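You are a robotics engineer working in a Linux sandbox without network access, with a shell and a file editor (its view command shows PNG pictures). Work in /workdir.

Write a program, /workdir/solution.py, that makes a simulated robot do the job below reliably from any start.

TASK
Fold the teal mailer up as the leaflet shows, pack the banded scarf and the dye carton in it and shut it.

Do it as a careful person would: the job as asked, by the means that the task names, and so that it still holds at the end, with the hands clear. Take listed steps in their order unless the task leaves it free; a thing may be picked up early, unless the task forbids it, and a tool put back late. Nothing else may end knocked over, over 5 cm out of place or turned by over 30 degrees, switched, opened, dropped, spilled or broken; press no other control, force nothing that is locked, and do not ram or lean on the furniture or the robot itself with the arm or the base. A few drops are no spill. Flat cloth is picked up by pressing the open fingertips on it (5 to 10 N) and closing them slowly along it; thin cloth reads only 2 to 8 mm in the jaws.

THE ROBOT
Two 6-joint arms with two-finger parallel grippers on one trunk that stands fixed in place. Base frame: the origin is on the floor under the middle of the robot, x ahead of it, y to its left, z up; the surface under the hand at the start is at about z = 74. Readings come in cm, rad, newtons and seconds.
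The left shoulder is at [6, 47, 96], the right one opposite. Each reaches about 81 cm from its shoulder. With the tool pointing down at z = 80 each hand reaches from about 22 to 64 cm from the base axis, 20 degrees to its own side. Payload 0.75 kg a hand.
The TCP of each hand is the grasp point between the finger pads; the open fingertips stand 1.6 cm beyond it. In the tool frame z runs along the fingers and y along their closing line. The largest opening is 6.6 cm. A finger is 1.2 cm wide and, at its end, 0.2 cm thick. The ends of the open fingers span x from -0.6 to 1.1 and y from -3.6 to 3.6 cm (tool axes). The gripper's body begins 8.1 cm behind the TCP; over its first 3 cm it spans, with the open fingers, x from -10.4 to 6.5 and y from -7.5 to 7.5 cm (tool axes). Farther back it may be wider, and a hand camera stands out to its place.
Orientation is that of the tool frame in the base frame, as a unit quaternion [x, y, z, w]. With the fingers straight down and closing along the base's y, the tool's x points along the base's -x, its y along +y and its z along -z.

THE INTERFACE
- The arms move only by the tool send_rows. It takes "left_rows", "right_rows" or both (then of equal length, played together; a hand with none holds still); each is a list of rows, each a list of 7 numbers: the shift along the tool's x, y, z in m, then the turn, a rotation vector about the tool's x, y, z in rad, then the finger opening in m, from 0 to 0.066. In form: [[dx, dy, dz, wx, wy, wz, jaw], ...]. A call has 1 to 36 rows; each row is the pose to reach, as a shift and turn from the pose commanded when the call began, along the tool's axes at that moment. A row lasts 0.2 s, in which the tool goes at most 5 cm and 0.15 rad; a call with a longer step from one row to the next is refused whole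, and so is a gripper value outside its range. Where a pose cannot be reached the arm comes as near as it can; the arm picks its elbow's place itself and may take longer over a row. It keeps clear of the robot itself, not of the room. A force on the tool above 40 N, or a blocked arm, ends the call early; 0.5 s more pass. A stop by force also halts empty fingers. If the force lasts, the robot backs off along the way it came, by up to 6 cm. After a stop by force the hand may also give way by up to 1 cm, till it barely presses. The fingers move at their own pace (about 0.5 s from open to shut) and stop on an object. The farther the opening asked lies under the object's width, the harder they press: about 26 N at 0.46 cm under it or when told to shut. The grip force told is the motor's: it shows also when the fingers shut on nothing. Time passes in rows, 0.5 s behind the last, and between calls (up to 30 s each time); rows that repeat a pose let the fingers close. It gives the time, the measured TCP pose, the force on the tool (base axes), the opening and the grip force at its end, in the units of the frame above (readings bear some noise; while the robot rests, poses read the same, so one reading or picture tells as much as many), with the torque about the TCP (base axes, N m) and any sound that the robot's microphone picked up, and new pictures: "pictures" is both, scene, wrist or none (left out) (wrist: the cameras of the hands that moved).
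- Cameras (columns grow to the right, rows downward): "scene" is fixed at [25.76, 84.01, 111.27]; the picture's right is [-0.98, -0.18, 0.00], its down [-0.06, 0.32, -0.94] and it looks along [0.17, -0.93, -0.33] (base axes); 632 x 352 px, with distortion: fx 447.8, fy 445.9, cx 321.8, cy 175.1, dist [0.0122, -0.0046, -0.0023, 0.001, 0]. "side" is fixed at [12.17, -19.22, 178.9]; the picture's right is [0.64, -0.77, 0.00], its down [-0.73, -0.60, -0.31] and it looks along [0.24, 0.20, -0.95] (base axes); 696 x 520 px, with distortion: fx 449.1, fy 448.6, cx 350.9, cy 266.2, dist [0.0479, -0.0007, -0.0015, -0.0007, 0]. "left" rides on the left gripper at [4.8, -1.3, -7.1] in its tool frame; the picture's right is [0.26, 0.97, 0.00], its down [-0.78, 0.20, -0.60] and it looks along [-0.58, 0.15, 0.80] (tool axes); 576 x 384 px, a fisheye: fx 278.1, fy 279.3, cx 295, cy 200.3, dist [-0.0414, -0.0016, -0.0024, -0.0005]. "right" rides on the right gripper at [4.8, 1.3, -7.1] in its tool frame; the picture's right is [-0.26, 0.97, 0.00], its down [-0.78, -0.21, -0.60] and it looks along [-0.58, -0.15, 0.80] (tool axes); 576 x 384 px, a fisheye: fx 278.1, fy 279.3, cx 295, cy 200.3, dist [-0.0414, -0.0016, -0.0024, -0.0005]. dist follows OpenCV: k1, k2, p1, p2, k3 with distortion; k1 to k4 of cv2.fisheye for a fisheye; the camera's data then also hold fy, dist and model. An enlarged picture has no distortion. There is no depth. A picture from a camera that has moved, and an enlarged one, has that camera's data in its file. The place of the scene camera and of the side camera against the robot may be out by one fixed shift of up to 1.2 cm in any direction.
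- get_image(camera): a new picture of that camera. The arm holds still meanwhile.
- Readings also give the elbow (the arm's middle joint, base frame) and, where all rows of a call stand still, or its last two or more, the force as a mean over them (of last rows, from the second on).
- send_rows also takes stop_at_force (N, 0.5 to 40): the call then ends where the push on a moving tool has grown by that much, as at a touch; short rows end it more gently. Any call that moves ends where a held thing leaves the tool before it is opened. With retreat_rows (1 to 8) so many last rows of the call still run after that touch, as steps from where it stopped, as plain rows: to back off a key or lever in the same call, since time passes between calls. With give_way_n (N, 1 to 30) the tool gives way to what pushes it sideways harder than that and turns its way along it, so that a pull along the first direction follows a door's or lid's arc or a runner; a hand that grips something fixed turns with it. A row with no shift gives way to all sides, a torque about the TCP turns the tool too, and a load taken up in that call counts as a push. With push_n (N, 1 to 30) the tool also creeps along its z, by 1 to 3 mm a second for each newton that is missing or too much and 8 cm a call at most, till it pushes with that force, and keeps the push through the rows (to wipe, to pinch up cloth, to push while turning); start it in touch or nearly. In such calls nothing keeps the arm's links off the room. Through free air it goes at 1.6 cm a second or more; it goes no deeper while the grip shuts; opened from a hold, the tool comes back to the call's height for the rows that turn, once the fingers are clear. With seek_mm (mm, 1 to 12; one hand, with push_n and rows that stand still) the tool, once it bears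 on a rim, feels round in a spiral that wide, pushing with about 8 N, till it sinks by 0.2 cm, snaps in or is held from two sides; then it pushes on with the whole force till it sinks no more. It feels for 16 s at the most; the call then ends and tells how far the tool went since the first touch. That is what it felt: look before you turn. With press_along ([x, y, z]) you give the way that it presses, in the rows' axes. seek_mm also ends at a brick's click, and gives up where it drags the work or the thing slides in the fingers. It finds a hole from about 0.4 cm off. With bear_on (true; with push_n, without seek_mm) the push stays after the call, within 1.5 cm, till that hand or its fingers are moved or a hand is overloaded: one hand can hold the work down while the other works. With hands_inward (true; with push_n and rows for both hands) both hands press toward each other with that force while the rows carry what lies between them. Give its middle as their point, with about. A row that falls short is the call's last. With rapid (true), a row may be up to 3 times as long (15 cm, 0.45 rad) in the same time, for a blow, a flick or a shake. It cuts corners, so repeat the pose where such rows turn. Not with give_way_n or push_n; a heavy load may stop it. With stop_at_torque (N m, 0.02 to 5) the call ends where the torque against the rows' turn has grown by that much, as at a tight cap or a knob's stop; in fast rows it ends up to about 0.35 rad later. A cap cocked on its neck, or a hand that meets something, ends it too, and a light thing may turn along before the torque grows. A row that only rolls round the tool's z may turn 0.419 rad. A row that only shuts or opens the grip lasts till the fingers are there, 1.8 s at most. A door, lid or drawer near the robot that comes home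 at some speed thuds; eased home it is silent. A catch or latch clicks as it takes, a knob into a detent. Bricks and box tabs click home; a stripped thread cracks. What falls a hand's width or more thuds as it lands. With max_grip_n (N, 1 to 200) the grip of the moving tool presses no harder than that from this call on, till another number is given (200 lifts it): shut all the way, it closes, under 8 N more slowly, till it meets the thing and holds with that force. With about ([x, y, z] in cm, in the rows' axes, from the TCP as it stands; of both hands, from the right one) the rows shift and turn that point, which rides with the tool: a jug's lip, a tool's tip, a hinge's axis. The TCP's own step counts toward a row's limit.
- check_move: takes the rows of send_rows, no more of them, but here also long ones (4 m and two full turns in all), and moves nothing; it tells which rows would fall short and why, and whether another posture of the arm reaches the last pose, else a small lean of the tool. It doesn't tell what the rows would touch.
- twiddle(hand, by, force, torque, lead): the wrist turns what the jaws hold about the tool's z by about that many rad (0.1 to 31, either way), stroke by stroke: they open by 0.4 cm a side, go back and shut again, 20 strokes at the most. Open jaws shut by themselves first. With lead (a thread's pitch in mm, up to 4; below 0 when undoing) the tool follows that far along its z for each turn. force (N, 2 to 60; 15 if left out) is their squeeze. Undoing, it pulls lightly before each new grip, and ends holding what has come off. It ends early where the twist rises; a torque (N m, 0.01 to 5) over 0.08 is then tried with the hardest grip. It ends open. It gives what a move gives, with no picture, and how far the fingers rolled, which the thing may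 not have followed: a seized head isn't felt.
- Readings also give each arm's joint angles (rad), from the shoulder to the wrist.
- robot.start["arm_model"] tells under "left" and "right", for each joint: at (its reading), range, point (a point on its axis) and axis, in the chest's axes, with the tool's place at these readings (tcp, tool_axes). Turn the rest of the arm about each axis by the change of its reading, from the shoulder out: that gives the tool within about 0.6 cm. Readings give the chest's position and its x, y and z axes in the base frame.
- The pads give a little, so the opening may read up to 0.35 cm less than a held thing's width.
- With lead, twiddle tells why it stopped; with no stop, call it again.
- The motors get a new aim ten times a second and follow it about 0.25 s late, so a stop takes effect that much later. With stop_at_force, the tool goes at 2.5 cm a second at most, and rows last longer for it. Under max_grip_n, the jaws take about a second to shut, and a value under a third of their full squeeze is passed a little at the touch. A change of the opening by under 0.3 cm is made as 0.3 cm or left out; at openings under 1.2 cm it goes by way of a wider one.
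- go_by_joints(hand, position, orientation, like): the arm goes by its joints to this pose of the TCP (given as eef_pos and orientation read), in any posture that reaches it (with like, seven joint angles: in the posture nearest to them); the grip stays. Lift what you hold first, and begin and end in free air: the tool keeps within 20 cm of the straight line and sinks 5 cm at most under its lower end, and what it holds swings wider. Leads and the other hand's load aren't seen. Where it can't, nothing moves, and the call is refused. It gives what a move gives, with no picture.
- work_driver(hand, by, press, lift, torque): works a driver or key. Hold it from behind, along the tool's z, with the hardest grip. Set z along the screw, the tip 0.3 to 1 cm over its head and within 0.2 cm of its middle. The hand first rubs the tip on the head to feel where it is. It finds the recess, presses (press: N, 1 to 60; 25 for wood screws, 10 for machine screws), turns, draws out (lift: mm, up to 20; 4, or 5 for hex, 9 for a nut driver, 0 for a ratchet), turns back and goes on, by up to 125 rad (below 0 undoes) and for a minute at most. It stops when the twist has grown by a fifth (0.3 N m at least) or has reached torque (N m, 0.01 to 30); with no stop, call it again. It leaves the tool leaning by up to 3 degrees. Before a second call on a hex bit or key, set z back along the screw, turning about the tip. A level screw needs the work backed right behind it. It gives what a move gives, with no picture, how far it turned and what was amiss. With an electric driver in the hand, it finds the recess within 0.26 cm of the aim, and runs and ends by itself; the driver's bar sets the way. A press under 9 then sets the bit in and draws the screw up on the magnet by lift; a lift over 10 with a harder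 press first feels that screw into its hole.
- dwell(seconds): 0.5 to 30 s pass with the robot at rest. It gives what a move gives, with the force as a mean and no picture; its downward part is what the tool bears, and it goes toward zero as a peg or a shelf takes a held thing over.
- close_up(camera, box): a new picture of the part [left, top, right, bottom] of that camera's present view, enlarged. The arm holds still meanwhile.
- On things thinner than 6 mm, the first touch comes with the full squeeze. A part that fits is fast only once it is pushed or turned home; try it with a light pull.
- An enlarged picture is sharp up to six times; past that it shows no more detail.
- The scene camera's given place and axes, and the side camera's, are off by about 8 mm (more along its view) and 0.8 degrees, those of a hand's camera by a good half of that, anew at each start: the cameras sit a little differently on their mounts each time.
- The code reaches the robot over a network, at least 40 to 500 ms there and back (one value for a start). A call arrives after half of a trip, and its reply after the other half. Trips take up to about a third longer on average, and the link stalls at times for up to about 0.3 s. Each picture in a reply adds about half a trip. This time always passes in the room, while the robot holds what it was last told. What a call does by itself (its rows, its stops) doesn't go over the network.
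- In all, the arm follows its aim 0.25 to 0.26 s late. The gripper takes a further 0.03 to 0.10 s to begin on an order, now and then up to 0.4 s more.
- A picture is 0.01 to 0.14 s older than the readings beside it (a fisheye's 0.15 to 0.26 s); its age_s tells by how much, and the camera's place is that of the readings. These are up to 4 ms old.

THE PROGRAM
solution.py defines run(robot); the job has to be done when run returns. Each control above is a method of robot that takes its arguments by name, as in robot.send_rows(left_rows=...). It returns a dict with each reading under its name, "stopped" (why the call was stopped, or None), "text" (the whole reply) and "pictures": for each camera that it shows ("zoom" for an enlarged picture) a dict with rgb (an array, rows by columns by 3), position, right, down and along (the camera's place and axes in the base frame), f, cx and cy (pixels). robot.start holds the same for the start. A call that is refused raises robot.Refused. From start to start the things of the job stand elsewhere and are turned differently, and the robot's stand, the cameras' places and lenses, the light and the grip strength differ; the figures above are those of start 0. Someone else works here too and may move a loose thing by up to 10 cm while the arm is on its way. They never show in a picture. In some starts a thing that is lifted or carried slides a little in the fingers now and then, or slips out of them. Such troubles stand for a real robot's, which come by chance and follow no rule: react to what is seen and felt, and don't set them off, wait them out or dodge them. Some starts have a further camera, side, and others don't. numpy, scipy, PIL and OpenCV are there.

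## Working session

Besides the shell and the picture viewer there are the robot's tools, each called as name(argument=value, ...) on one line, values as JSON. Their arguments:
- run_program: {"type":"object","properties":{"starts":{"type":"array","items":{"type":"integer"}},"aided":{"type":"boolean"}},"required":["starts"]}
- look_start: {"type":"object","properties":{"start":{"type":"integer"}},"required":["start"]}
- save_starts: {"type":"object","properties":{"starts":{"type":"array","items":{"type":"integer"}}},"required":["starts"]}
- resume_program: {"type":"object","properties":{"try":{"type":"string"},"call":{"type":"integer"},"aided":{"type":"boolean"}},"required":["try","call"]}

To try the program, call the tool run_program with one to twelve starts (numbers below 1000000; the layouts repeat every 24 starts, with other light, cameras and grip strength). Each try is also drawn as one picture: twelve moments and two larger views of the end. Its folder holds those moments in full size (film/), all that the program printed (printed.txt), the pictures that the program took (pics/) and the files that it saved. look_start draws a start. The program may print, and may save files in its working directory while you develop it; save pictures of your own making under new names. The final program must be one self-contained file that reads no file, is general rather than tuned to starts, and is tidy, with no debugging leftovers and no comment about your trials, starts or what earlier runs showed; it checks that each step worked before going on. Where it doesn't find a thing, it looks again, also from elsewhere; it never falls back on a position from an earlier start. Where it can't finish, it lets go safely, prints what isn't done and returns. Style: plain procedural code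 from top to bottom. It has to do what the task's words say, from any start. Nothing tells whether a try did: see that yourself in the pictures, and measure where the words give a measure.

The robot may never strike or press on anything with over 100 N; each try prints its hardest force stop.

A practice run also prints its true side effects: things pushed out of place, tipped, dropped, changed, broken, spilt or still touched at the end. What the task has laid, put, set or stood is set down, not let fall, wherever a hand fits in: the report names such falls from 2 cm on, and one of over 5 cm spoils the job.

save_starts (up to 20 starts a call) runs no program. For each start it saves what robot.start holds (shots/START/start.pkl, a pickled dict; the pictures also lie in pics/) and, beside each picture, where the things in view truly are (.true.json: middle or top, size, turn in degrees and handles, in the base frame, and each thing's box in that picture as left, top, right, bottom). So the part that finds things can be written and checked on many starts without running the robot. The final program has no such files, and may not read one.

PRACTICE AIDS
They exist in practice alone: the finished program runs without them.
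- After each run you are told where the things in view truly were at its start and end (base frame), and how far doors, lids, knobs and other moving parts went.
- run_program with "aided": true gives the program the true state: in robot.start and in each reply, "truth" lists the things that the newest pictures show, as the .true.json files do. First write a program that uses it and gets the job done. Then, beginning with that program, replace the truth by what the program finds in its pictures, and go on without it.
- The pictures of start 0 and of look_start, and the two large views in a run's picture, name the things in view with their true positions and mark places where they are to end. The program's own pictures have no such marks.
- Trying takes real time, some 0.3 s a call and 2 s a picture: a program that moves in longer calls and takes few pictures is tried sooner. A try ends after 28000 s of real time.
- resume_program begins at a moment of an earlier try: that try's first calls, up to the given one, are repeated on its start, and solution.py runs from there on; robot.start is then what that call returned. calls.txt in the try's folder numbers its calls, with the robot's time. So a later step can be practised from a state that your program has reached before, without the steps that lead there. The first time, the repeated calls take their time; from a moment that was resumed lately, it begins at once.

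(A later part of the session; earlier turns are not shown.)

```bash
cd /workdir; cat src/d_cal.py src/f_fold.py src/x_dev.py; cat exp/e22.py
```

```text
# ---------------------------------------------------------------- seeing the fingers and the flat blank

def finger_corners(jaw, s):
    """Corners of the last 3.2 cm of a finger in the tool frame: four at its end, four behind."""
    y = jaw / 2
    return np.array([(0.87, y, 1.6), (0.87, y + 0.21, 1.6), (-0.11, y + 0.21, 1.6), (-0.11, y, 1.6),
                     (1.52, y + 0.31, -1.6), (1.52, y + 1.57, -1.6), (-1.25, y + 1.57, -1.6),
                     (-1.25, y + 0.31, -1.6)]) * [1, s, 1]


def finger_silhouette(jaw, eye):
    """Points on the fingers' outline as seen from eye, with the edge's direction and the way out of the finger."""
    faces = [(0, 1, 2, 3), (0, 1, 5, 4), (1, 2, 6, 5), (2, 3, 7, 6), (3, 0, 4, 7)]
    found = []
    for s in (1, -1):
        c = finger_corners(jaw, s)
        facing = []
        for f in faces:
            n = np.cross(c[f[2]] - c[f[0]], c[f[3]] - c[f[1]])
            facing.append(n @ (c[f[0]] - c.mean(0)) * (n @ (eye - c[f[0]])) > 0)
        for i in range(5):
            for j in range(i):
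                ends = c[sorted(set(faces[i]) & set(faces[j]))]
                if len(ends) == 2 and facing[i] != facing[j] and np.linalg.norm(ends[1] - ends[0]) > 0.5:
                    along = unit(ends[1] - ends[0])
                    found += [(p, along, unit(p - c.mean(0)))
                              for p in np.linspace(ends[0] + 0.15 * along, ends[1] - 0.15 * along, 12)]
    return [np.array(a) for a in zip(*found)]


def edge_normals(cam, points, along, outward):
    uv = project(cam, points)
    n = (project(cam, points + 0.02 * along) - uv)[:, ::-1] * [1, -1]
    n /= np.linalg.norm(n, axis=1)[:, None] + 1e-9
    return uv, n * np.sign(np.sum(n * (project(cam, points + 0.02 * outward) - uv), 1))[:, None]


def find_drop(image, uv, normal, reach, ratio):
    """Where, within reach pixels along each normal, the image falls most steeply to under ratio of its value."""
    steps = np.arange(-reach - 3, reach + 3.1, 0.5)
    profile = sample(image, uv[:, None] + steps[None, :, None] * normal[:, None])
    fall = profile[:, :-4] - profile[:, 4:]
    score = fall[:, 4:-4] * (profile[:, 10:-2] < ratio * profile[:, :-12]) / (1 + (steps[6:-6] / reach) ** 2)
    k, i = score.argmax(1) + 4, np.arange(len(uv))
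    a, b, c = fall[i, k - 1], fall[i, k], fall[i, k + 1]
    shift = steps[k + 2] + np.clip(0.25 * (a - c) / np.minimum(a - 2 * b + c, -1e-3), -0.5, 0.5)
    return uv + shift[:, None] * normal, score.max(1)


def align_camera(cam, points, seen, normal, weight, scale, stiffness, home=None):
    """Moves the camera so that the points fall on the edges seen. Gives it, the misses and the information matrix."""
    for _ in range(3):
        miss = np.sum((project(cam, points) - seen) * normal, 1)
        jac = np.array([np.sum((project(nudged(cam, d), points) - seen) * normal, 1) - miss
                        for d in np.eye(6) * 1e-4]).T / 1e-4
        w = weight / (1 + (miss / scale) ** 2)
        info = jac.T @ (jac * w[:, None])
        away = np.r_[cam["position"] - home["position"], turn_of(cam["R"] @ home["R"].T)] if home else np.zeros(6)
        cam = nudged(cam, -np.linalg.solve(info + np.diag(stiffness), jac.T @ (w * miss) + stiffness * away))
    return cam, miss, info


def fit_mount(reply, hand):
    """The hand camera's true place in the tool frame, from the fingers in its picture."""
    home = camera_of(reply["pictures"][hand])
    rot = Rotation.from_quat(reply[hand + "_orientation"]).as_matrix()
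    home.update(position=rot.T @ (home["position"] - reply[hand + "_eef_pos"]), R=rot.T @ home["R"])
    bright = cv2.GaussianBlur(home["rgb"][..., 1].astype(np.float32), (0, 0), 0.6)
    cam = home
    for reach in (30, 25, 15, 8, 4, 3, 2):
        points, along, outward = finger_silhouette(reply[hand + "_grip_width"], cam["position"])
        uv, normal = edge_normals(cam, points, along, outward)
        seen, score = find_drop(bright, uv, -normal, reach, 0.65)
        cam, miss, _ = align_camera(cam, points, seen, normal, score > 12, reach / 4,
                                    np.array([0.25, 0.25, 0.25, 1e4, 1e4, 1e4]), home)
    return cam["position"], cam["R"], np.mean((np.abs(miss) < 0.8) & (score > 12))


def hand_camera(hand, picture):
    p, rot = tool_pose(hand)
    place, axes = W.arm[hand].mount
    return dict(picture, position=p + rot @ place, R=rot @ axes)


def fit_flat(cam, pose, reaches=(30, 20, 12, 8, 5, 3, 3)):
    """The camera's true place against the flat blank, how many edge points agree, and the information matrix."""
    rgb = cv2.GaussianBlur(cam["rgb"].astype(np.float32), (0, 0), 0.7)
    teal, bright = np.clip(rgb[..., 1] - rgb[..., 0], 0, None), rgb.max(2)
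    points, outward = in_world(FLAT_POINTS, pose), FLAT_NORMALS @ mailer_axes(pose).T
    for reach in reaches:
        uv, normal = edge_normals(cam, points, np.cross(UP, outward), outward)
        seen, score = find_drop(teal, uv, normal, reach, 0.45)
        good = ((score > 10) & (seen > 3).all(1) & (seen < np.array(teal.shape[::-1]) - 4).all(1)
                & (sample(bright, seen + 7 * normal) > 60))
        cam, miss, info = align_camera(cam, points, seen, normal, good, reach / 5, np.array([5, 5, 5, 500, 500, 500.0]))
    return cam, int((good & (np.abs(miss) < 1)).sum()), info


# ---------------------------------------------------------------- poses in the mailer's frame

def leaning(azimuth, tilt, housing):
    """Tool axes: the fingers point toward azimuth, tilted from straight down; the housing faces its own azimuth."""
    a = np.radians(azimuth)
    return about([np.sin(a), -np.cos(a), 0], tilt) @ about(UP, housing) @ np.diag([-1.0, 1, -1])


def spot(point, lean, jaw, finger=0, force=(0, 0, 0), side="left"):
    """The pose with a fingertip (finger 0: the middle of both) at point. For the right side it is mirrored."""
    rot = leaning(*lean)
    p = np.asarray(point, float) - rot @ [0.38, finger * (jaw / 2 + 0.1), 1.6]
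    flip = np.array([-SIDE[side], 1, 1])
    axes = mailer_axes()
    return in_world(p * flip), axes @ (rot * flip[:, None] * flip[[1, 0, 2]]), jaw, axes @ (np.array(force) * flip)


def on_flap(name, angle, along, radius, lean, jaw, finger=0, push=0, bear=0, gap=0.1, side="left"):
    """A fingertip on the outer face of a flap folded to angle: it pushes the flap on, and bears toward its crease."""
    _, point, direction, _ = PANELS[name]
    angles = {key: W.angle.get(key.replace("left", side), 0) for key in PANELS}
    rot, shift = panel_frames({**angles, name: angle})[name]
    out = np.cross(UP, [*direction, 0])
    flat = np.array([*point, -gap]) + radius * out + along * np.abs([*direction, 0])
    return spot(rot @ flat + shift, lean, jaw, finger, rot @ (push * UP - bear * out), side)


def lifted(hand, height, jaw=None):
    arm = W.arm[hand]
    return arm.goal[0] + height * UP, arm.goal[1], arm.jaw if jaw is None else jaw, np.zeros(3)


def hold(hand, place, lean, jaw=0.0, force=10, side="left", above=9):
    """Presses the mailer on the table with the fingertips."""
    fly(**{hand: [spot((*place, above), lean, jaw, side=side), spot((*place, 2.5), lean, jaw, side=side)]})
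    play({hand: [spot((*place, 0.9), lean, jaw, side=side)]}, speed=0.7, free=True)
    play({hand: [spot((*place, 0.4), lean, jaw, side=side),
                 spot((*place, 0.4), lean, jaw, force=(0, 0, -force), side=side)]}, speed=0.4)


def let_go(hand, height=9):
    play({hand: [lifted(hand, 0), lifted(hand, 1)]}, speed=1)
    play({hand: [lifted(hand, height - 1)]}, free=True)


def drag(hand, pose):
    """Slides the mailer to a pose under the hand that presses on it."""
    arm, path, start = W.arm[hand], [], W.pose.copy()
    p, rot = in_mailer(arm.goal[0]), mailer_axes().T @ arm.goal[1]
    for t in np.linspace(0, 1, 7)[1:]:
        W.pose = start + (np.array(pose) - start) * t
        path.append((in_world(p), mailer_axes() @ rot, arm.jaw, arm.force))
    play({hand: path}, speed=1.0, spin=0.06)


def lift_edge(hand, name, along, radius, lean, finger, side="left"):
    """Sets an open finger on the table beside a flat flap, bears against the flap's edge and lifts it a little."""
    def beside(gap, height, down=0, bear=0):
        p, rot, jaw, force = on_flap(name, 0, along, radius + gap, lean, 6.0, finger, bear=bear, gap=-height, side=side)
        return p, rot, jaw, force - down * UP
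    fly(**{hand: [beside(0.7, 8), beside(0.7, 2.5)]})
    for _ in range(4):
        play({hand: [beside(0.7, 0.6)]}, speed=0.7, free=True)
        play({hand: [beside(0.7, 0, 1), beside(0, 0, 1), beside(0, 0, 1, 6)]}, speed=0.15)
        play({hand: [beside(0, 0, 0, 6), on_flap(name, 13, along, radius, lean, 6.0, finger, bear=6, gap=0, side=side)]},
             speed=0.3)
        print('bite', W.reply[hand + "_finger_force"])
        if W.reply[hand + "_finger_force"] > 1.2:
            return
        play({hand: [beside(0, 2), beside(0.7, 2)]}, speed=1)
    raise Stuck(f"the {name} could not be lifted")


import pickle, json, time
np.set_printoptions(precision=2, suppress=True, linewidth=200)
def frame(along, closing):
    z = unit(along); y = unit(np.asarray(closing, float) - z * (z @ np.asarray(closing, float)))
    return np.array([np.cross(y, z), y, z]).T
def lean(az, tilt, housing):
    """tool tilted from vertical toward azimuth az (mailer frame); its housing faces azimuth housing"""
    return about([np.sin(np.radians(az)), -np.cos(np.radians(az)), 0], tilt) @ about(UP, housing) @ np.diag([-1.0, 1, -1])
def mir(h, az): return az if h == 'left' else 180 - az
def at(p, R, jaw, point=None, s=0, force=(0,0,0)):
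    point = np.array([0.38, s * (jaw / 2 + 0.1), 1.6]) if point is None else np.asarray(point)
    Rw = mailer_axes() @ R
    return (in_world(p) - Rw @ point, Rw, jaw, mailer_axes() @ np.array(force,float))
def tip(h, s=0):
    p, R = tool_pose(h)
    return in_mailer(p + R @ np.array([0.38, s * (W.reply[h + '_grip_width'] / 2 + 0.1), 1.6]))
def truth(r=None):
    r = r or W.reply
    return {t['name'].replace('teal mailer ', ''): t for t in r.get('truth', [])}
def tpose(r=None):
    T = truth(r); m = T['teal mailer']; a = np.radians(m['yaw'])
    for n, sg in (('back wall', 1), ('front wall', -1)):
        if n in T:
            d = (np.array(T[n]['pivot']) - m['centre']) * sg; b = np.arctan2(d[1], d[0]) - np.pi / 2
            a = a + np.pi * np.round((b - a) / np.pi); break
    if 'left outer wall' in T and 'right outer wall' in T:
        d = np.array(T['right outer wall']['pivot']) - T['left outer wall']['pivot']; a = np.arctan2(d[1], d[0])
    return np.array([m['centre'][0], m['centre'][1], a])
def short(n): return ''.join(w[0] for w in n.split()) if ' ' in n else n
def key_of(n): return n.replace(' wall top',' top').replace(' wall','').replace('lid wing','wing').replace('tuck flap','tuck')
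def tangles(r=None):
    T={key_of(n):t for n,t in truth(r).items() if 'now' in t}; A={k:t['now'] for k,t in T.items()}
    def ang(k,sg):
        d=mailer_axes().T@np.array(T[k]['axis'])*(1 if k.startswith('left') else -1); return np.degrees(np.arctan2(d[2]*sg,d[1]))
    for s in HANDS:
        if s+' front ear' in T: A.setdefault('front',ang(s+' front ear',-1))
        if s+' back ear' in T: A.setdefault('back',ang(s+' back ear',1))
    for s in HANDS:
        if s+' wing' in T and 'back' in A: A.setdefault('lid',(ang(s+' wing',1)-A['back']+90)%360-90)
    return A
def tstr(r=None):
    T = truth(r)
    s = ' '.join(f"{short(n)}={v:.0f}" for n, v in sorted(tangles(r).items()) if abs(v) > 1.5)
    if 'teal mailer' in T:
        m = T['teal mailer']; s += f" | M {in_mailer(m['centre'])[:2].round(1)} yaw {(m['yaw']-np.degrees(W.pose[2])+90)%180-90:.0f}"+(f" tilt {m['tilt']}" if m.get('tilt') else '')
    return s
def say(tag, h=None, s=0):
    o = f"[{W.reply['clock']:.0f}] {tag}"
    for hh in ([h] if h else HANDS): o += f" {hh[0]}:tip {tip(hh, s).round(1)} F {(mailer_axes().T @ np.array(W.reply[hh + '_force'])).round()} g {W.reply[hh+'_grip_width']}"
    print(o, tstr(), ('STOP ' + W.reply['stopped'][:90]) if W.reply['stopped'] else '', W.reply.get('sound', '') )
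def zoom(name, P, rad, cam='scene'):
    c = camera_of(W.cams[cam]); P = in_world(P); u = project(c, P); s = rad * c['f'] / np.linalg.norm(P - c['position']); H, Wd = c['rgb'].shape[:2]
    r = W.robot.close_up(camera=cam, box=[float(max(0, u[0] - s * Wd / H)), float(max(0, u[1] - s)), float(min(Wd, u[0] + s * Wd / H)), float(min(H, u[1] + s))])
    cv2.imwrite('z_' + name + '.png', r['pictures']['zoom']['rgb'][:, :, ::-1]); return r
def save_state(name):
    st = {k: v for k, v in vars(W).items() if k not in ('robot',)}
    pickle.dump(st, open(name + '.state', 'wb')); print('STATE', name, 'clock', W.reply['clock'])
def load_state(robot, path):
    vars(W).update(pickle.load(open(path, 'rb'))); W.robot = robot
def dev_begin(robot):
    W.robot = robot; W.reply = robot.start; W.cams = robot.start['pictures']
    W.pose = tpose(robot.start)
    for h in HANDS:
        arm = W.arm[h] = make_arm(robot.start, h)
        m = fit_mount(robot.start, h); arm.mount = m[:2]; print(h, 'mount', m[0], m[2])
    for h in HANDS:
        p = [36.0, -SIDE[h] * 22.0, 96.0]
        take_readings(robot.go_by_joints(hand=h, position=p, orientation=[0, 1, 0, 0]))
        W.arm[h].command = W.arm[h].goal = (np.array(p), np.diag([-1.0, 1, -1]))
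def dev_calibrate(views):
    from scipy.optimize import least_squares
    data = {h: [] for h in HANDS}
    for v in views:
        r = play({h: [at(*v[h], OPEN)] for h in v}, hold=2, free=True, pictures='wrist')
        for h in v:
            arm = W.arm[h]; c0 = hand_camera(h, r['pictures'][h])
            c, n, info = max((fit_flat(nudged(c0, np.r_[0, 0, 0, np.random.randn(3) * 0.04 * (k > 0)]), W.pose) for k in range(4 if len(data[h]) < 2 else 1)), key=lambda o: o[1])
            pe = c['position'] - c['R'] @ arm.mount[1].T @ arm.mount[0]
            if n: print(h, n, 'pred err', pe - tool_pose(h)[0], 'track err', tool_pose(h)[0] - arm.goal[0], 'lead', (arm.lead*1000).round().ravel())
            if n > 120: data[h].append((arm.q.copy(), np.zeros(6), pe, c['R'] @ arm.mount[1].T))
            def f(x):
                o = []
                for q, sl, p, R in data[h]:
                    p1, R1 = forward(arm, q + sl + x)[:2]; o.append(np.r_[p1 - p, turn_of(R1 @ R.T) * 10])
                return np.r_[np.ravel(o), x * 3]
            arm.offset = least_squares(f, arm.offset).x
    print({h: np.degrees(W.arm[h].offset) for h in HANDS})
    return data

def std_cal():
    V=[((14,2,14),30,5,90),((10,-2,9),-20,25,40),((14,2,8),90,25,30),((11,-3,10),-60,20,-20),((13,-2,7),-20,30,70),((13,2,7),30,10,10),((14,0,6),100,20,80)]
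    return dev_calibrate([{h:((SIDE[h]*p[0],p[1],p[2]), lean(mir(h,az),t,mir(h,ho))) for h in HANDS} for p,az,t,ho in V])
LOG=[]
_take=take_readings
def take_readings(reply):
    odd=[l for l in reply.get('text','').split('\n') if l.strip() and not l.startswith(('left_','right_','chest','clock','truth','stops so far','picture')) and 'joints allow' not in l]
    if odd: print('  TEXT',' / '.join(odd)[:260])
    _take(reply); LOG.append(({h:(a.command,a.offset.copy(),a.lead.copy(),a.goal) for h,a in W.arm.items()},{k:v for k,v in reply.items() if k not in('pictures','text')}))
def peek(tag,h=None,s=0,cam='scene'):
    r=W.robot.get_image(camera=cam); W.reply=dict(W.reply,truth=r.get('truth',[])); say(tag,h,s)
def _unused(h,force):
    arm=W.arm[h]; d=arm.command[1].T@(-UP)
    take_readings(W.robot.send_rows(**{h+'_rows':[[0,0,0,0,0,0,arm.jaw/100]]*5},push_n=force,press_along=d.tolist(),bear_on=True))
def low_finger(R): return -1 if R[2,1]>0 else 1
X_=np.array([1.,0,0])
def look(tag,h='left',s=1,upd=True,cams=None):
    tr=[]
    for c in cams or [h]: tr+=W.robot.get_image(camera=c).get('truth',[])
    W.reply=dict(W.reply,truth=tr); say(tag+f" gf {W.reply[h+'_finger_force']}",h,s)
    if upd and 'teal mailer' in truth():
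        p=tpose(); p[2]=W.pose[2]+(p[2]-W.pose[2]+np.pi/2)%np.pi-np.pi/2; W.pose[:]=p
def page(phi,x,r,dive,yaw,lag,jaw,gap=0,N=0,T=0):
    R=about(X_,phi)@about(UP,-yaw)@lean(0,90-dive,90)@about(UP,-lag)
    return at(np.array([x,5.65,0.15])+about(X_,phi)@np.array([0,r,-0.25-gap]),R,jaw,s=1,force=about(X_,phi)@np.array([0,-T,N]))
def shifted(pose,d): return (pose[0]+np.asarray(d,float),*pose[1:])
def here(h,jaw=None): a=W.arm[h]; return (*a.goal,a.jaw if jaw is None else jaw,np.zeros(3))

def see(tag,h='left',s=0,upd=True,cams=('scene','side')):
    look(tag,h,s,upd=upd,cams=cams)
    if upd: W.angle.update(tangles())
def guarded(robot,state,*steps):
    import traceback,sys
    try:
        load_state(robot,state); take_readings(robot.start)
        for f in steps: f(); save_state(f.__name__)
    except (Blocked,Stuck) as e: print('ERR',str(e)[:100],[f'{f.name}:{f.lineno}' for f in traceback.extract_tb(sys.exc_info()[2])]); see('end')
    finally: pickle.dump((robot.start,LOG),open('log.pkl','wb'))
def back1():
    fly(left=[spot((-16,4,12),(0,9,90),6.0,1)])
    h='left'; n='left back ear'
    hold('right',(6.5,4.5),(165,30,90),0,12)
    L=(0,5,90)
    lift_edge(h,n,8.3,5.17,L,1)
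    play({h:[on_flap(n,a,8.3,5.17,L,6.0,1,bear=b,gap=0) for a,b in ((20,6),(35,4))]},speed=0.5)
    play({h:[on_flap(n,35,8.3,5.5,L,6.0,1,gap=0),on_flap(n,30,8.3,6.5,L,6.0,1,gap=0)]},speed=1); W.angle[n]=12; see('ear')
    L=(-15,57,75)
    play({'right':[lifted('right',0),lifted('right',1)]},speed=1)
    fly(left=[spot((-17,8.3,4),(0,20,90),OPEN,1),spot((-16,9,1.7),L,OPEN,1)])
    hold('right',(6.5,0),(120,37.5,150),0,12)
    play({h:[spot((-15.2,9.5,0.6),L,OPEN,1)]},free=True,speed=0.6)
    play({h:[spot((-15.2,9.5,0.12),L,OPEN,1,(0,0,-1.5)),spot((-12,10,0.12),L,OPEN,1,(0,0,-1.5)),spot((-9.6,10.4,0.2),L,OPEN,1)]},speed=0.7); see('under',s=1,upd=False)
    P=[(10,-8,5.0,(-12,56,68)),(25,-7.3,5.4,(-8,62,60)),(45,-7,5.6,(-11,79,35)),(70,-7,5.6,(-13,79,14)),(85,-7,5.6,(-14,76,7)),(100,-7,5.6,(-14,73,0))]
    play({h:[on_flap('back',a,x,r,l,OPEN,1) for a,x,r,l in P]},speed=1.2,hold=5); see('up',s=1,upd=False)
    play({h:[on_flap('back',a,-7,5.6,l,OPEN,1) for a,l in ((70,(-13,79,14)),(42,(-11,79,35)))]+[on_flap('back',40,-18,5.8,(-11,79,35),OPEN,1)]},speed=1.5); W.angle['back']=50; see('back1')
    fly(left=[spot((-20,0,12),(0,45,35),OPEN,1)])
def front1():
    h='left'; n='left front ear'
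    let_go('right',3)
    fly(left=[spot((-16,-6,12),(0,5,90),6.0,1)])
    hold('right',(6.5,-4.5),(180,24,140),0,10,above=3)
    L=(0,5,90)
    lift_edge(h,n,-8.0,5.17,L,1)
    play({h:[on_flap(n,a,-8.0,5.17,L,6.0,1,bear=b,gap=0) for a,b in ((22,5),(38,4))]},speed=0.5)
    play({h:[on_flap(n,38,-8.0,5.5,L,6.0,1,gap=0),on_flap(n,30,-8.0,6.5,L,6.0,1,gap=0)]},speed=1); W.angle[n]=12; see('ear')
    L=(-12,57,80)
    let_go('right',3)
    fly(left=[spot((-17,-8.3,4),(0,20,90),OPEN,1),spot((-16,-9,1.7),L,OPEN,1)])
    hold('right',(6.5,0),(180,30,150),0,10,above=3)
    play({h:[spot((-15.2,-9.3,0.5),L,OPEN,1)]},free=True,speed=0.6)
    play({h:[spot((-13.5,-9.5,0.42),L,OPEN,1),spot((-9.6,-10.1,0.45),L,OPEN,1)]},speed=0.7); see('under',s=1,upd=False)
    P=[(11,-8.3,4.7,(-12,59,85)),(25,-7.6,4.9,(-12,65,88)),(45,-7.3,5.1,(-8,70,92)),(65,-7.3,5.2,(-2,70,95)),(88,-7.3,5.2,(5,65,95))]
    play({h:[on_flap('front',a,x,r,l,OPEN,1) for a,x,r,l in P]},speed=1.2,hold=3); see('up',s=1,upd=False)
    play({h:[on_flap('front',65,-7.3,5.2,P[3][3],OPEN,1),on_flap('front',37,-7.6,5.0,P[1][3],OPEN,1),on_flap('front',35,-17,5.0,P[1][3],OPEN,1)]},speed=1.5); W.angle['front']=40; see('front1')
    fly(left=[spot((-18,-6,12),(-12,50,80),OPEN,1),spot((-14,-8,13),(0,12,60),OPEN,1)])
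    let_go('right')
def at_edge(a,X,tilt,depth,push=0,bear=0,gap=0.1):
    p,R,j,f=on_flap('front',a,X,6.2,(90,tilt,0),6.0,-1,push,bear,gap)
    return p+depth*R[:,2],R,j,f
def front2():
    h='left'; X=-2.6
    hold('right',(18,0),(-150,27,30),OPEN,10); see('held','right')
    a0=W.angle['front']
    p=at_edge(a0,X,9,1.3); p=(p[0]-mailer_axes()[:,1]*0.9,*p[1:])
    fly(left=[shifted(p,5*UP),p])
    play({h:[at_edge(a,X,t,1.3,1) for a,t in ((a0,9),(55,15),(70,20))]},speed=0.8); see('f',s=-1,upd=False)
    P=[(85,5.0,2,0),(105,5.0,2,1),(125,5.1,3,2),(140,5.2,3,1),(150,5.2,3,1)]
    for part in (P[:2],P[2:]):
        play({h:[on_flap('front',a,X,r,(90,20,0),6.0,-1,n,b) for a,r,n,b in part]},speed=0.8,hold=2); see('f',s=-1,upd=False)
    W.robot.dwell(seconds=3); see('f',s=-1,upd=False); L=(90,20,0)
    play({h:[on_flap('front',a,X,5.3,L,6.0,-1) for a in (145,130,110,90,75)]+[spot((X,-8,9),L,6.0,-1)]},speed=1.5); W.angle['front']=87; see('front2')
    fly(left=[spot((-18,-5,12),(0,45,35),OPEN,1)])
def back2():
    h='left'; a0=W.angle['back']; L=(-10,68,48)
    fly(left=[on_flap('back',a0-8,-19,5.8,L,OPEN,1)])
    play({h:[on_flap('back',a0-8,-7.3,5.6,L,OPEN,1)]},speed=2)
    P=[(70,(-25,76,5),1,0),(90,(-40,70,-28),1,1),(110,(-60,60,-58),2,2),(130,(-63,60,-60),2,2),(150,(-68,58,-62),3,1)]
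    for part in (P[:3],P[3:]):
        play({h:[on_flap('back',a,-7.3,5.4,l,OPEN,1,n,b) for a,l,n,b in part]},speed=1,hold=2); see('b',s=1,upd=False)
    W.robot.dwell(seconds=4)
    play({h:[on_flap('back',a,-7.3,5.5,l,OPEN,1) for a,l,n,b in P[::-1]]+[on_flap('back',70,-19,5.6,P[0][1],OPEN,1)]},speed=1.5); W.angle['back']=87; see('back2')
def run(robot): guarded(robot,'/workdir/runs/037_start7/front1.state',front2,back2)
```

```bash
cd /workdir; cat plan.py dry.py; ls runs/038_start7 runs/038_start7/film; tail -5 runs/038_start7/calls.txt; cat last.sh mos.py
```

```text
"""orientation planner: DP over (az,tilt,housing) for given tip keyframes"""
from chk import *
from scipy.spatial.transform import Rotation as Ro
S=load()
G=np.array([(a,t,h) for t in np.arange(0,91,7.5) for a in (range(-180,180,15) if t else [0]) for h in range(-180,180,15)])
RG=np.array([S.lean(*g) for g in G]); QG=Ro.from_matrix(RG).as_quat()
FC=loft([(1.6,-0.11,0.87,0,0.21),(-2.3,-1.5,1.66,0.38,1.87),(-3.6,-2.0,2.9,0.5,2.3),(-4.9,-2.5,2.9,0.6,2.4),(-5.4,-1.9,2.0,0.65,2.3),(-8.1,-1.9,2.0,0.9,2.2)],0.9)
def thin(P,d):
    _,i=np.unique(np.round(P/d),axis=0,return_index=True); return P[i]
FC=thin(FC,0.7); FC=np.vstack([FC,S.finger_corners(0,1)[:4]])
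BC={k:thin(v,1.9) for k,v in BODY.items()}
BOTH=False
def ik(hand,p,R):
    s=S.SIDE[hand]; w=p-19.97*R[:,:,2]-[6,-47*s,96]; a=np.arctan2(w[:,1],w[:,0]); r=np.hypot(w[:,0],w[:,1]); d=np.hypot(r,w[:,2]); L1=30.585; L2=30
    al=np.arccos(np.clip((L1**2+d**2-L2**2)/(2*L1*d),-1,1)); be=np.arccos(np.clip((L1**2+L2**2-d**2)/(2*L1*L2),-1,1))
    up=np.arctan2(r,w[:,2])-al; q2=up-0.196; q23=up+np.pi-be; q3=q23-q2
    M=Ro.from_euler('ZY',np.c_[a,q23]).as_matrix().transpose(0,2,1)@R
    q5=np.arccos(np.clip(M[:,2,2],-1,1)); q4=np.arctan2(M[:,1,2],M[:,0,2]); q6=np.arctan2(M[:,2,1],-M[:,2,0]); wr=lambda x:(x+np.pi)%(2*np.pi)-np.pi
    A=np.degrees(np.c_[s*a,q2,q3,s*q4,q5,s*q6]); B=np.degrees(np.c_[s*a,q2,q3,s*wr(q4+np.pi),-q5,s*wr(q6+np.pi)])
    return A,B,d
def ok(q,d): return (d<59.6)&(q[:,1]>-98)&(q[:,1]<67)&(q[:,2]<172)&(abs(q[:,3])<165)&(q[:,4]>-98)&(q[:,4]<118)&(abs(q[:,4])>12)&(abs(q[:,5])<165)
def pdist(P,angle,skip=()):
    fr=S.panel_frames(angle); best=np.full(P.shape[:-1],9.,'f4'); who=np.zeros(P.shape[:-1],'i1')
    for k,n in enumerate(S.PANELS):
        if n in skip: continue
        R,t=fr[n]; q=(P-t.astype('f4'))@R.astype('f4'); h=np.abs(q[...,2]-0.15)-0.15; m=h<3
        ij=np.clip(np.round((q[m][:,:2]+50)*10).astype(int),0,999); d=sdf(S,n)[ij[:,1],ij[:,0]]; hm=h[m]
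        v=np.full(best.shape,9.,'f4'); v[m]=np.where((d<0)&(hm<0),np.maximum(d,hm),np.hypot(np.maximum(d,0),np.maximum(hm,0)))
        who[v<best]=k; best=np.minimum(best,v)
    who[P[...,2]<best]=len(S.PANELS); return np.minimum(best,P[...,2]),who
NAMES=[S.short(n) for n in S.PANELS]+['table','HAND','bench']
def body(R,p,jaw,point):
    T=np.vstack([(FC+[0,jaw/2,0])*[1,s,1] for s in (1,-1)]+list(BC.values())); return (T-point)@R.T+p
def grip_point(k): return np.array(k.get('point',[0.38,k.get('s',0)*(k['jaw']/2+0.1),1.6]))
def evaluate(k,R,stages,bm=1.5):
    jaw=k['jaw']; pt=grip_point(k)
    T=np.vstack([(FC+[0,jaw/2,0])*[1,s,1] for s in (1,-1)]+list(BC.values())); nf=2*len(FC)
    part=['f+']*len(FC)+['f-']*len(FC)+sum([[n]*len(v) for n,v in BC.items()],[])
    mg=np.r_[np.clip(0.16*(np.linalg.norm(T[:nf]-pt,axis=1)-2.2),-0.25,0.7),np.full(len(T)-nf,bm)]
    if k.get('both'): mg[:nf]=np.clip(0.16*(1.6-T[:nf,2]-2.2),-0.3,0.7)
    P=(np.einsum('nij,pj->npi',R,T-pt)+k['p']).astype('f4'); d,who=pdist(P,k['angle'],k.get('skip',())); sl=d-mg
    near=mg<0.15; sl[:,near]=np.where(sl[:,near]<0,3*sl[:,near],9); sl[:,:nf]*=np.where(sl[:,:nf]>0,2.5,1)
    if k.get('other') is not None:
        d2=cKDTree(k['other']).query(P[:,::3].reshape(-1,3),distance_upper_bound=6)[0].reshape(len(R),-1)-3
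        m=d2<sl[:,::3]; who[:,::3][m]=len(S.PANELS)+1; sl[:,::3]=np.minimum(sl[:,::3],d2)
    for st in stages:
        a=np.radians(st[2]); x=st[0]+np.cos(a)*P[...,0]-np.sin(a)*P[...,1]; b=np.hypot(np.maximum(x-18,0),np.maximum(P[...,2]-9,0))-1.5
        who[b<sl]=len(S.PANELS)+2; sl=np.minimum(sl,b)
    i=sl.argmin(1); n=np.arange(len(R)); return sl[n,i],[f'{part[a]}/{NAMES[b]}' for a,b in zip(i,who[n,i])]
def plan(hand,keys,stages,smooth=1.0,cap=1.0,maxrot=50,brief=False):
    prev=None; back=[]; info=[]
    for k in keys:
        idx=np.arange(len(G))
        if 'cons' in k: idx=idx[k['cons'](RG,G)]
        qs=[[],[]]; good=np.ones((2,len(idx)),bool)
        for st in stages:
            pose=np.array([st[0],st[1],np.radians(st[2])]); Rw=S.mailer_axes(pose)@RG[idx]; p=S.in_world(k['p'],pose)-Rw@grip_point(k)
            A,B,d=ik(hand,p,Rw); good&=[ok(A,d),ok(B,d)&BOTH]; qs[0].append(A); qs[1].append(B)
        use=good.any(0); sl=np.full(len(idx),-9.); why=np.array(['']*len(idx),object)
        if not use.any(): print('no IK',k['p']); return
        sl[use],why[use]=evaluate(k,RG[idx[use]],stages)
        b,j=np.nonzero(good&(sl>min(-1.0,sl.max()-1)))
        q=np.array(qs)[b,:,j]; cost=(cap-np.minimum(sl[j],cap))**2+np.minimum(sl[j],0)**2*8+np.maximum(0,25-abs(q[:,:,4]).min(1))**2/400+(k['pref'](RG[idx[j]],G[idx[j]]) if 'pref' in k else 0)
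        o=np.argsort(cost)[:2500]; j,q,cost=j[o],q[o],cost[o]
        if prev:
            ang=np.degrees(2*np.arccos(np.clip(abs(QG[idx[j]]@prev[0].T),0,1))); dq=np.max([abs(q[:,None,s,c]-prev[1][None,:,s,c]) for s in range(len(stages)) for c in (3,5)],0)
            tot=prev[2][None]+smooth*(ang/40)**2+50*(ang>maxrot)+(np.maximum(dq-45,0)/15)**2+50*(np.sign(q[:,None,0,4])!=np.sign(prev[1][None,:,0,4]))
            back.append(tot.argmin(1)); cost=cost+tot.min(1)
        prev=(QG[idx[j]],q,cost); info.append((idx[j],sl[j],why[j],q))
    i=prev[2].argmin(); cost=prev[2][i]; out=[]
    for n in range(len(keys)-1,-1,-1):
        out.append([x[i] for x in info[n]]); i=back[n-1][i] if n else 0
    show=list(zip(keys,out[::-1]))
    for k,(g,sl,why,q) in [min(show,key=lambda o:o[1][1])] if brief else show: print(f"  {k.get('tag',''):6s} p {np.round(k['p'],1)} lean{tuple(G[g].tolist())} slack {sl:.1f} {why} q456",*[x[3:].round().astype(int) for x in q])
    return [RG[o[0]] for o in out[::-1]]
def check(hand,keys,Rs,stages):
    for k,R in zip(keys,Rs):
        sl,why=evaluate(k,R[None],stages); o=''
        for st in stages:
            pose=np.array([st[0],st[1],np.radians(st[2])]); Rw=S.mailer_axes(pose)@R[None]; A,B,d=ik(hand,S.in_world(k['p'],pose)-Rw@grip_point(k),Rw); o+=f' | {A[0,3:].round().astype(int)} d{d[0]:.0f}'
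        print(f"  {k.get('tag',''):6s} p {np.round(k['p'],1)} slack {sl[0]:.1f} {why[0]}{o}")
def hand_pts(p,R,jaw,s=0): return body(R,np.array(p),jaw,np.array([0.38,s*(jaw/2+0.1),1.6]))
def onp(name,x,y,angle,z=0.0): return S.on_panel(name,np.array([x,y,z]),angle)
def outer_side(name,angle,deg=12):
    n=S.panel_frames(angle)[name][0][:,2]
    return lambda R,G:R[:,:,2]@n>np.sin(np.radians(deg))
def params(R):
    z=R[:,2]; t=np.degrees(np.arccos(-z[2])); az=np.degrees(np.arctan2(z[1],z[0])); M=S.lean(az,t,0).T@R
    return round(az),round(t),round(np.degrees(np.arctan2(-M[1,0],M[0,0])))
def H(hand,tag,ps,keys,ST,jaw=0,cap=2.0,z=0.3):
  print(tag)
  for p in ps:
    for lo,hi in ((45,135),(-45,45),(-135,-45),(135,181)):
      plan(hand,[dict(p=np.array([*p,z]),jaw=jaw,both=True,angle=a,cons=lambda R,G:(G[:,1]<50)&(G[:,2]>=lo)&(G[:,2]<hi),other=o) for a,o in keys],ST,smooth=100,cap=cap,brief=True)
"""dry run of solution.py: python3 dry.py STATE [x y yaw]; prints IK trouble and clearances of free moves"""
import sys, pickle, numpy as np, types, os, traceback
from scipy.spatial.transform import Rotation
import chk
src=open('/workdir/solution.py').read(); S=types.ModuleType('S'); exec(compile(src,'solution.py','exec'),S.__dict__)
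W=S.W
class Fake:
    class Refused(Exception): pass
    t=0
    def rep(s):
        r={'stopped':None,'clock':s.t,'pictures':{},'text':''}
        for h,a in W.arm.items():
            p,R=S.forward(a,a.q)[:2]; r.update({h+'_eef_pos':p.tolist(),h+'_orientation':Rotation.from_matrix(R).as_quat().tolist(),h+'_joint angles':np.insert(a.q,2,0).tolist(),h+'_force':[0,0,0],h+'_grip_width':a.jaw,h+'_finger_force':3})
        return r
    start=property(rep)
    def get_image(s,**k): return s.rep()
    def dwell(s,seconds): s.t+=seconds; return s.rep()
F=Fake()
def play(paths,speed=3.0,spin=0.11,hold=0,free=False,**k):
    where=' '.join(f'{f.name}:{f.lineno}' for f in traceback.extract_stack()[:-1] if f.filename=='solution.py' and f.name not in('run','fly'))
    plans={}
    for h,p in paths.items():
        try: plans[h]=S.motor_rows(W.arm[h],S.densify(W.arm[h],p,speed,spin))
        except S.Stuck: print(where,h,'UNREACHABLE'); raise
    n=max(map(len,plans.values())); F.t+=(n+hold)*0.2+0.8; worst={}
    for i in range(n):
        for h,rows in plans.items():
            a=W.arm[h]; a.command,a.jaw,a.goal,a.force,q,a.way=rows[min(i,len(rows)-1)]; dq=np.degrees(abs(q-a.offset-a.q).max()); a.q=q-a.offset; qd=np.degrees(q)
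            for key,v in (('dq',-dq if dq>22 else None),('q5',qd[4] if not 14<qd[4]<118 else None),('q6',-abs(qd[5]) if abs(qd[5])>166 else None),('q4',-abs(qd[3]) if abs(qd[3])>166 else None)):
                if v is not None: worst[h[0]+' '+key]=min(v,worst.get(h[0]+' '+key,999))
        if i%2 and i<n-1: continue
        for h in plans:
            a=W.arm[h]; o=W.arm['left' if h=='right' else 'right']
            for it in filter(None,chk.report(S,(*a.goal,a.jaw),W.angle,(*o.goal,o.jaw),lim=1.0,flim=0.2).split(', ')):
                key,v=it.split()
                if free or 'HAND' in key or 'bench' in key or 'table' in key: worst[h[0]+' '+key]=min(float(v),worst.get(h[0]+' '+key,99))
    if worst: print(where,'::',', '.join(f'{k} {v:.1f}' for k,v in worst.items()))
    W.reply=F.rep(); return W.reply
S.play=play; S.see=S.say=S.look=S.save_state=S.fw=lambda *a,**k:None
_load=S.load_state
def load(robot,path):
    _load(robot,path); S.DRY=True
    if len(sys.argv)>2:
        W.pose=np.array([float(sys.argv[1]),float(sys.argv[2]),np.radians(float(sys.argv[3]))])
S.load_state=load
os.makedirs('/tmp/dry',exist_ok=True); os.chdir('/tmp/dry')
try: S.run(F)
except S.Stuck: traceback.print_exc(limit=-5)
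print('time',round(F.t))
runs/038_start7:
back2.state
calls.txt
film
film.png
front2.state
log.pkl
pics
printed.txt
solution.py

runs/038_start7/film:
00_71s.png
01_86s.png
02_98s.png
03_110s.png
04_124s.png
05_136s.png
06_142s.png
07_147s.png
08_155s.png
09_167s.png
10_180s.png
11_180s.png
100 169.8 s get_image
101 174.5 s dwell
102 179.8 s send_rows
103 180.0 s get_image
104 180.3 s get_image
#!/bin/bash
ls -d /workdir/runs/* | sort | tail -${1:-1} | head -1
import sys,cv2,numpy as np,glob
# usage: mos.py cols scale crop(x0,y0,x1,y1|-) files...
cols=int(sys.argv[1]); sc=float(sys.argv[2]); crop=sys.argv[3]; F=[f for a in sys.argv[4:] for f in sorted(glob.glob(a))]
ims=[]
for f in F:
    im=cv2.imread(f)
    if crop!='-': x0,y0,x1,y1=map(int,crop.split(',')); im=im[y0:y1,x0:x1]
    im=cv2.resize(im,None,fx=sc,fy=sc,interpolation=cv2.INTER_AREA if sc<1 else cv2.INTER_CUBIC); cv2.putText(im,f.split('/')[-1][:-4],(2,12),0,0.45,(0,255,255),1); ims.append(im)
H=max(i.shape[0] for i in ims); Wd=max(i.shape[1] for i in ims)
ims=[cv2.copyMakeBorder(i,0,H-i.shape[0],0,Wd-i.shape[1],0) for i in ims]; ims+=[ims[0]*0]*(-len(ims)%cols)
cv2.imwrite('/workdir/pics/t.png',np.vstack([np.hstack(ims[k:k+cols]) for k in range(0,len(ims),cols)]))
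```

```bash
cd /workdir; cat chk.py; python3 mos.py 2 1 - runs/038_start7/film/11_180s.png runs/038_start7/film/10_180s.png; ls runs/038_start7/pics | tail; ls start0/pics
```

```text
"""offline clearance + IK checker"""
import numpy as np, cv2, pickle, types, glob
from scipy.spatial import cKDTree
def load(extra=''):
    S=types.ModuleType('S'); exec(''.join(open(f).read() for f in sorted(glob.glob('/workdir/src/*.py')))+extra,S.__dict__); return S
def loft(secs,step=0.45):
    P=[]
    for (z0,*a),(z1,*b) in zip(secs,secs[1:]):
        for t in np.linspace(0,1,int(abs(z1-z0)/step)+2):
            x0,x1,y0,y1=np.array(a)*(1-t)+np.array(b)*t; z=z0+(z1-z0)*t
            xs=np.linspace(x0,x1,int((x1-x0)/step)+2); ys=np.linspace(y0,y1,int((y1-y0)/step)+2)
            P+=[(x,y,z) for i,x in enumerate(xs) for j,y in enumerate(ys) if t in(0,1) or i in(0,len(xs)-1) or j in(0,len(ys)-1)]
    return np.array(P)
FING=loft([(1.6,-0.11,0.87,0,0.21),(-2.3,-1.5,1.66,0.38,1.87),(-3.6,-2.0,2.9,0.5,2.3),(-4.9,-2.5,2.9,0.6,2.4),(-5.4,-1.9,2.0,0.65,2.3),(-8.1,-1.9,2.0,0.9,2.2)],0.35)
BODY={'rail':loft([(-8.1,-2.4,3.2,-7.3,7.3),(-10,-2.4,3.2,-7.3,7.3)],0.6),'motor':loft([(-10,-2.8,2.5,-2.2,2.2),(-21,-2.8,2.5,-2.5,2.5)],0.8),
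 'housing':loft([(-9.0,-10.2,-7,-2.6,2.6),(-11,-10.4,-4.5,-2.6,2.6),(-13.5,-7,-2.8,-2.6,2.6)],0.7),'cam':loft([(-6.4,4.6,6.5,-2.3,2.3),(-8.6,3.2,6.5,-2.3,2.3)],0.6)}
def parts(p,R,jaw,f=None):
    d={k:v@R.T+p for k,v in BODY.items()}
    for s in (1,-1): d['f+' if s>0 else 'f-']=((FING+[0,jaw/2,0])*[1,s,1])@R.T+p
    return d
_SDF={}
def sdf(S,name):
    if name not in _SDF:
        m=np.zeros((1000,1000),'u1'); cv2.fillPoly(m,[np.round((np.array(S.PANELS[name][3])+50)*10).astype('i4')],1)
        _SDF[name]=(cv2.distanceTransform(1-m,cv2.DIST_L2,0)-cv2.distanceTransform(m,cv2.DIST_L2,0))/10
    return _SDF[name]
def panel_dist(S,pts,name,fr):
    R,t=fr[name]; q=(pts-t)@R; ij=np.clip(np.round((q[:,:2]+50)*10).astype(int),0,999); d=sdf(S,name)[ij[:,1],ij[:,0]]; h=np.abs(q[:,2]-0.15)-0.15
    return np.where((d<0)&(h<0),np.maximum(d,h),np.hypot(np.maximum(d,0),np.maximum(h,0))).min()
def report(S,pose,angle,other=None,lim=0.8,flim=0.25):
    P=parts(*pose); fr=S.panel_frames(angle); out=[]
    for k,v in P.items():
        m=S.in_mailer(v); L=flim if k[0]=='f' else lim
        if m[:,2].min()<L and k[0]!='f': out.append(f'{k}/table {m[:,2].min():.1f}')
        b=np.hypot(np.maximum(v[:,0]-18,0),np.maximum(v[:,2]-83,0)).min()
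        if b<2.5: out.append(f'{k}/bench {b:.1f}')
        for n in S.PANELS:
            d=panel_dist(S,m,n,fr)
            if d<L: out.append(f'{k}/{S.short(n)} {d:.1f}')
    if other is not None:
        d=cKDTree(np.vstack(list(parts(*other).values()))).query(np.vstack(list(P.values()))[::3])[0].min()
        if d<4: out.append(f'HAND {d:.1f}')
    return ', '.join(out)
def draw(S,poses,angle,views=((0,89),(200,25),(-90,0),(180,0)),sc=7,size=(330,260),centre=(0,3,5)):
    fr=S.panel_frames(angle); ims=[]
    for az,el in views:
        az,el=np.radians([az if el<89 else -90,el]); e=np.array([np.cos(az)*np.cos(el),np.sin(az)*np.cos(el),np.sin(el)]); r=S.unit(np.cross([0,0,1],e)); u=np.cross(e,r)
        pr=lambda X:np.round(np.c_[size[0]/2+sc*(X-centre)@r,size[1]/2-sc*(X-centre)@u]).astype('i4')
        im=np.full((size[1],size[0],3),255,'u1')
        for pose in poses:
            for k,v in parts(*pose).items(): cv2.polylines(im,[cv2.convexHull(pr(S.in_mailer(v)))],True,(0,0,200) if k[0]=='f' else (90,90,90))
        for n,(R,t) in fr.items():
            o=np.array(S.PANELS[n][3]); cv2.polylines(im,[pr(np.c_[o,np.full(len(o),0.15)]@R.T+t)],True,(150,130,0))
        ims.append(im)
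    return np.hstack(ims)
def setup(S,start=7,pose=(34,17,-90)):
    st=pickle.load(open(f'/workdir/shots/{start}/start.pkl','rb'))
    for h in S.HANDS: S.W.arm[h]=S.make_arm(st,h); S.W.arm[h].q=S.inverse(S.W.arm[h],np.array([36,-S.SIDE[h]*22,96.]),np.diag([-1.,1,-1]),S.W.arm[h].q)[0]; S.W.arm[h].goal=S.tool_pose(h)
    S.W.pose=np.array([pose[0],pose[1],np.radians(pose[2])])
def walk(S,h,items,other=None,quiet=False):
    arm=S.W.arm[h]
    for tag,pose,angle in items:
        m5=9;dq=0;em=0
        for p,R,j,_ in S.densify(arm,[pose],2,0.1):
            q,e=S.inverse(arm,p,R,arm.q); dq=max(dq,abs(q-arm.q).max()); m5=min(m5,abs(q[4])); arm.q=q; em=max(em,e)
        arm.goal=pose[:2]; arm.jaw=pose[2]
        print(f'{h[0]} {tag:8s}',np.degrees(q).round().astype(int),f'q5>{np.degrees(m5):.0f} dq {np.degrees(dq):.0f}',f'MISS {em:.1f}' if em>0.05 else '',report(S,pose,angle,other))
122_side.json
122_side.png
124_scene.json
124_scene.png
125_side.json
125_side.png
129_scene.json
129_scene.png
130_side.json
130_side.png
000_left.json
000_left.png
000_right.json
000_right.png
000_scene.json
000_scene.png
000_side.json
000_side.png
```

View /workdir/runs/038_start7/film.png

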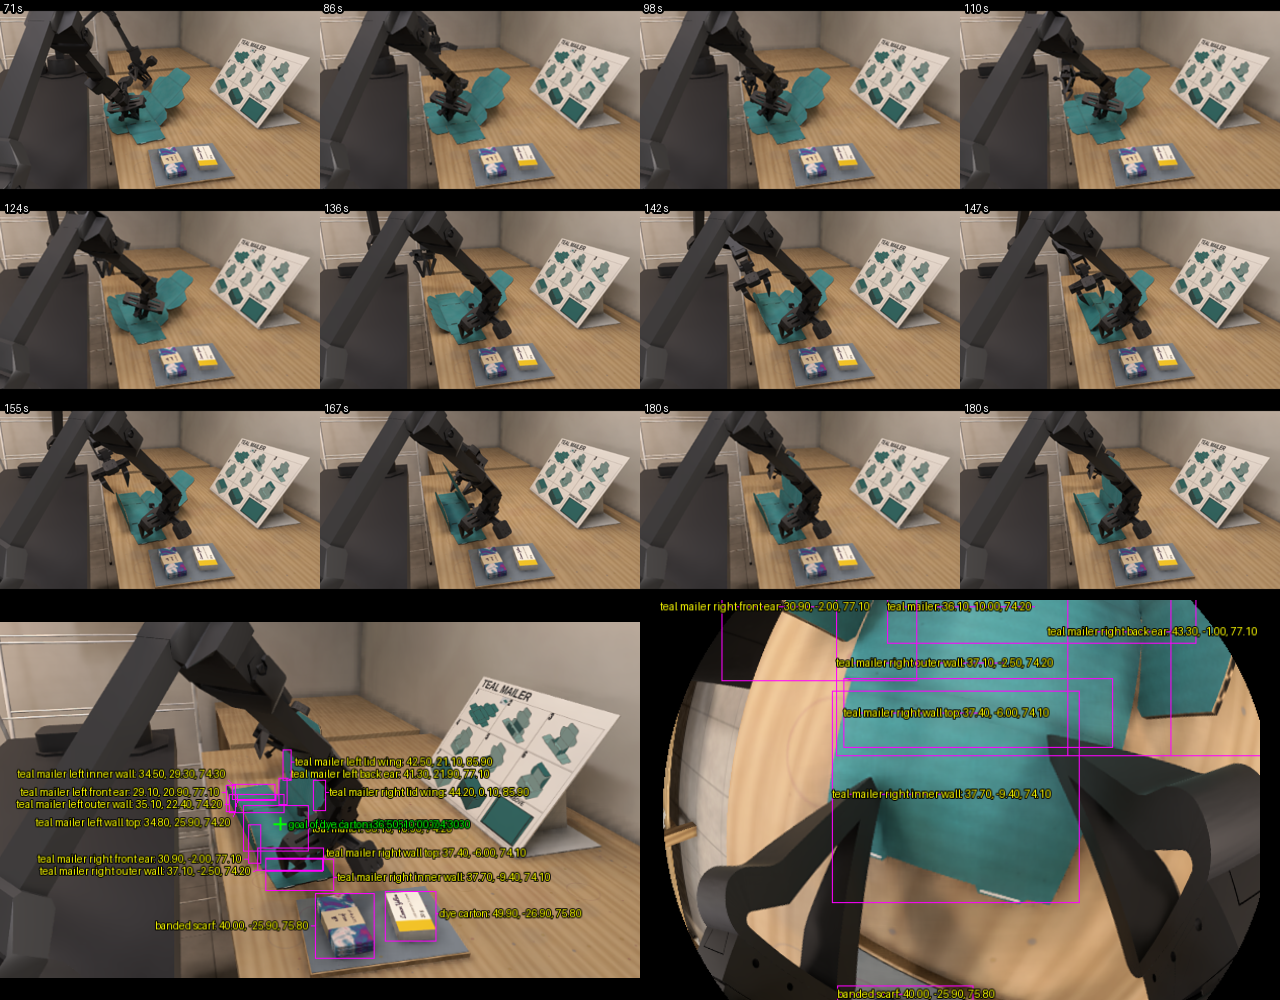

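```bash
cd /workdir; cat runs/038_start7/printed.txt | cut -c1-220; grep " 179.8 s" runs/038_start7/calls.txt
```

```text
[136] held gf 1.3 r:tip [18.   0.2  0.6] F [ 5. -8. 25.] g 6.6 back=41 front=37 lfe=13 | M [-0.1  0.1] yaw 0  
[142] f gf 1.0 l:tip [-2.7 -7.8  4.6] F [11.  3. -7.] g 6.04 back=41 front=66 lbe=12 lfe=13 | M [0.  0.1] yaw 0 tilt 1  
[144] f gf 0.8 l:tip [-2.7 -4.8  4.8] F [-11.  -8.   4.] g 6.04 back=41 front=99 lbe=12 lfe=13 | M [0.  0.2] yaw -1  
[147] f gf 2.4 l:tip [-2.7 -2.   2.7] F [ -9. -14.  13.] g 6.04 back=41 front=142 lbe=12 lfe=-9 rfe=-9 | M [0.  0.3] yaw -1  
[147] f gf 2.4 l:tip [-2.7 -2.   2.7] F [ -9. -14.  13.] g 6.04 back=41 front=144 lbe=12 lfe=-18 rfe=-17 | M [0.  0.3] yaw -1  
[155] front2 gf 0.2 l:tip [-2.4 -5.1 10.1] F [-1.  1. -7.] g 5.98 back=41 front=83 lbe=12 rfe=-3 | M [0.  0.3] yaw -1  
STATE front2 clock 158.9
[167] b gf 0.1 l:tip [-7.6  4.   4.4] F [-3. -3.  4.] g 6.6 back=114 front=83 lbe=12 lo=-4 lt=2 rfe=-3 | M [-0.1 -0.1] yaw 0 tilt 1  
[169] b gf 0.6 l:tip [-7.7  2.   3.1] F [-2. 10. 13.] g 6.6 back=141 front=83 lbe=-8 rbe=-8 rfe=-3 | M [-0.1 -0.5] yaw 1  
[180] back2 gf 0.0 l:tip [-19.8   4.9   6.8] F [ 2.  9. -8.] g 6.6 back=82 front=83 lbe=-2 rbe=-5 rfe=-3 | M [-0.1 -0.6] yaw 2  
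STATE back2 clock 179.8
102 179.8 s send_rows
```

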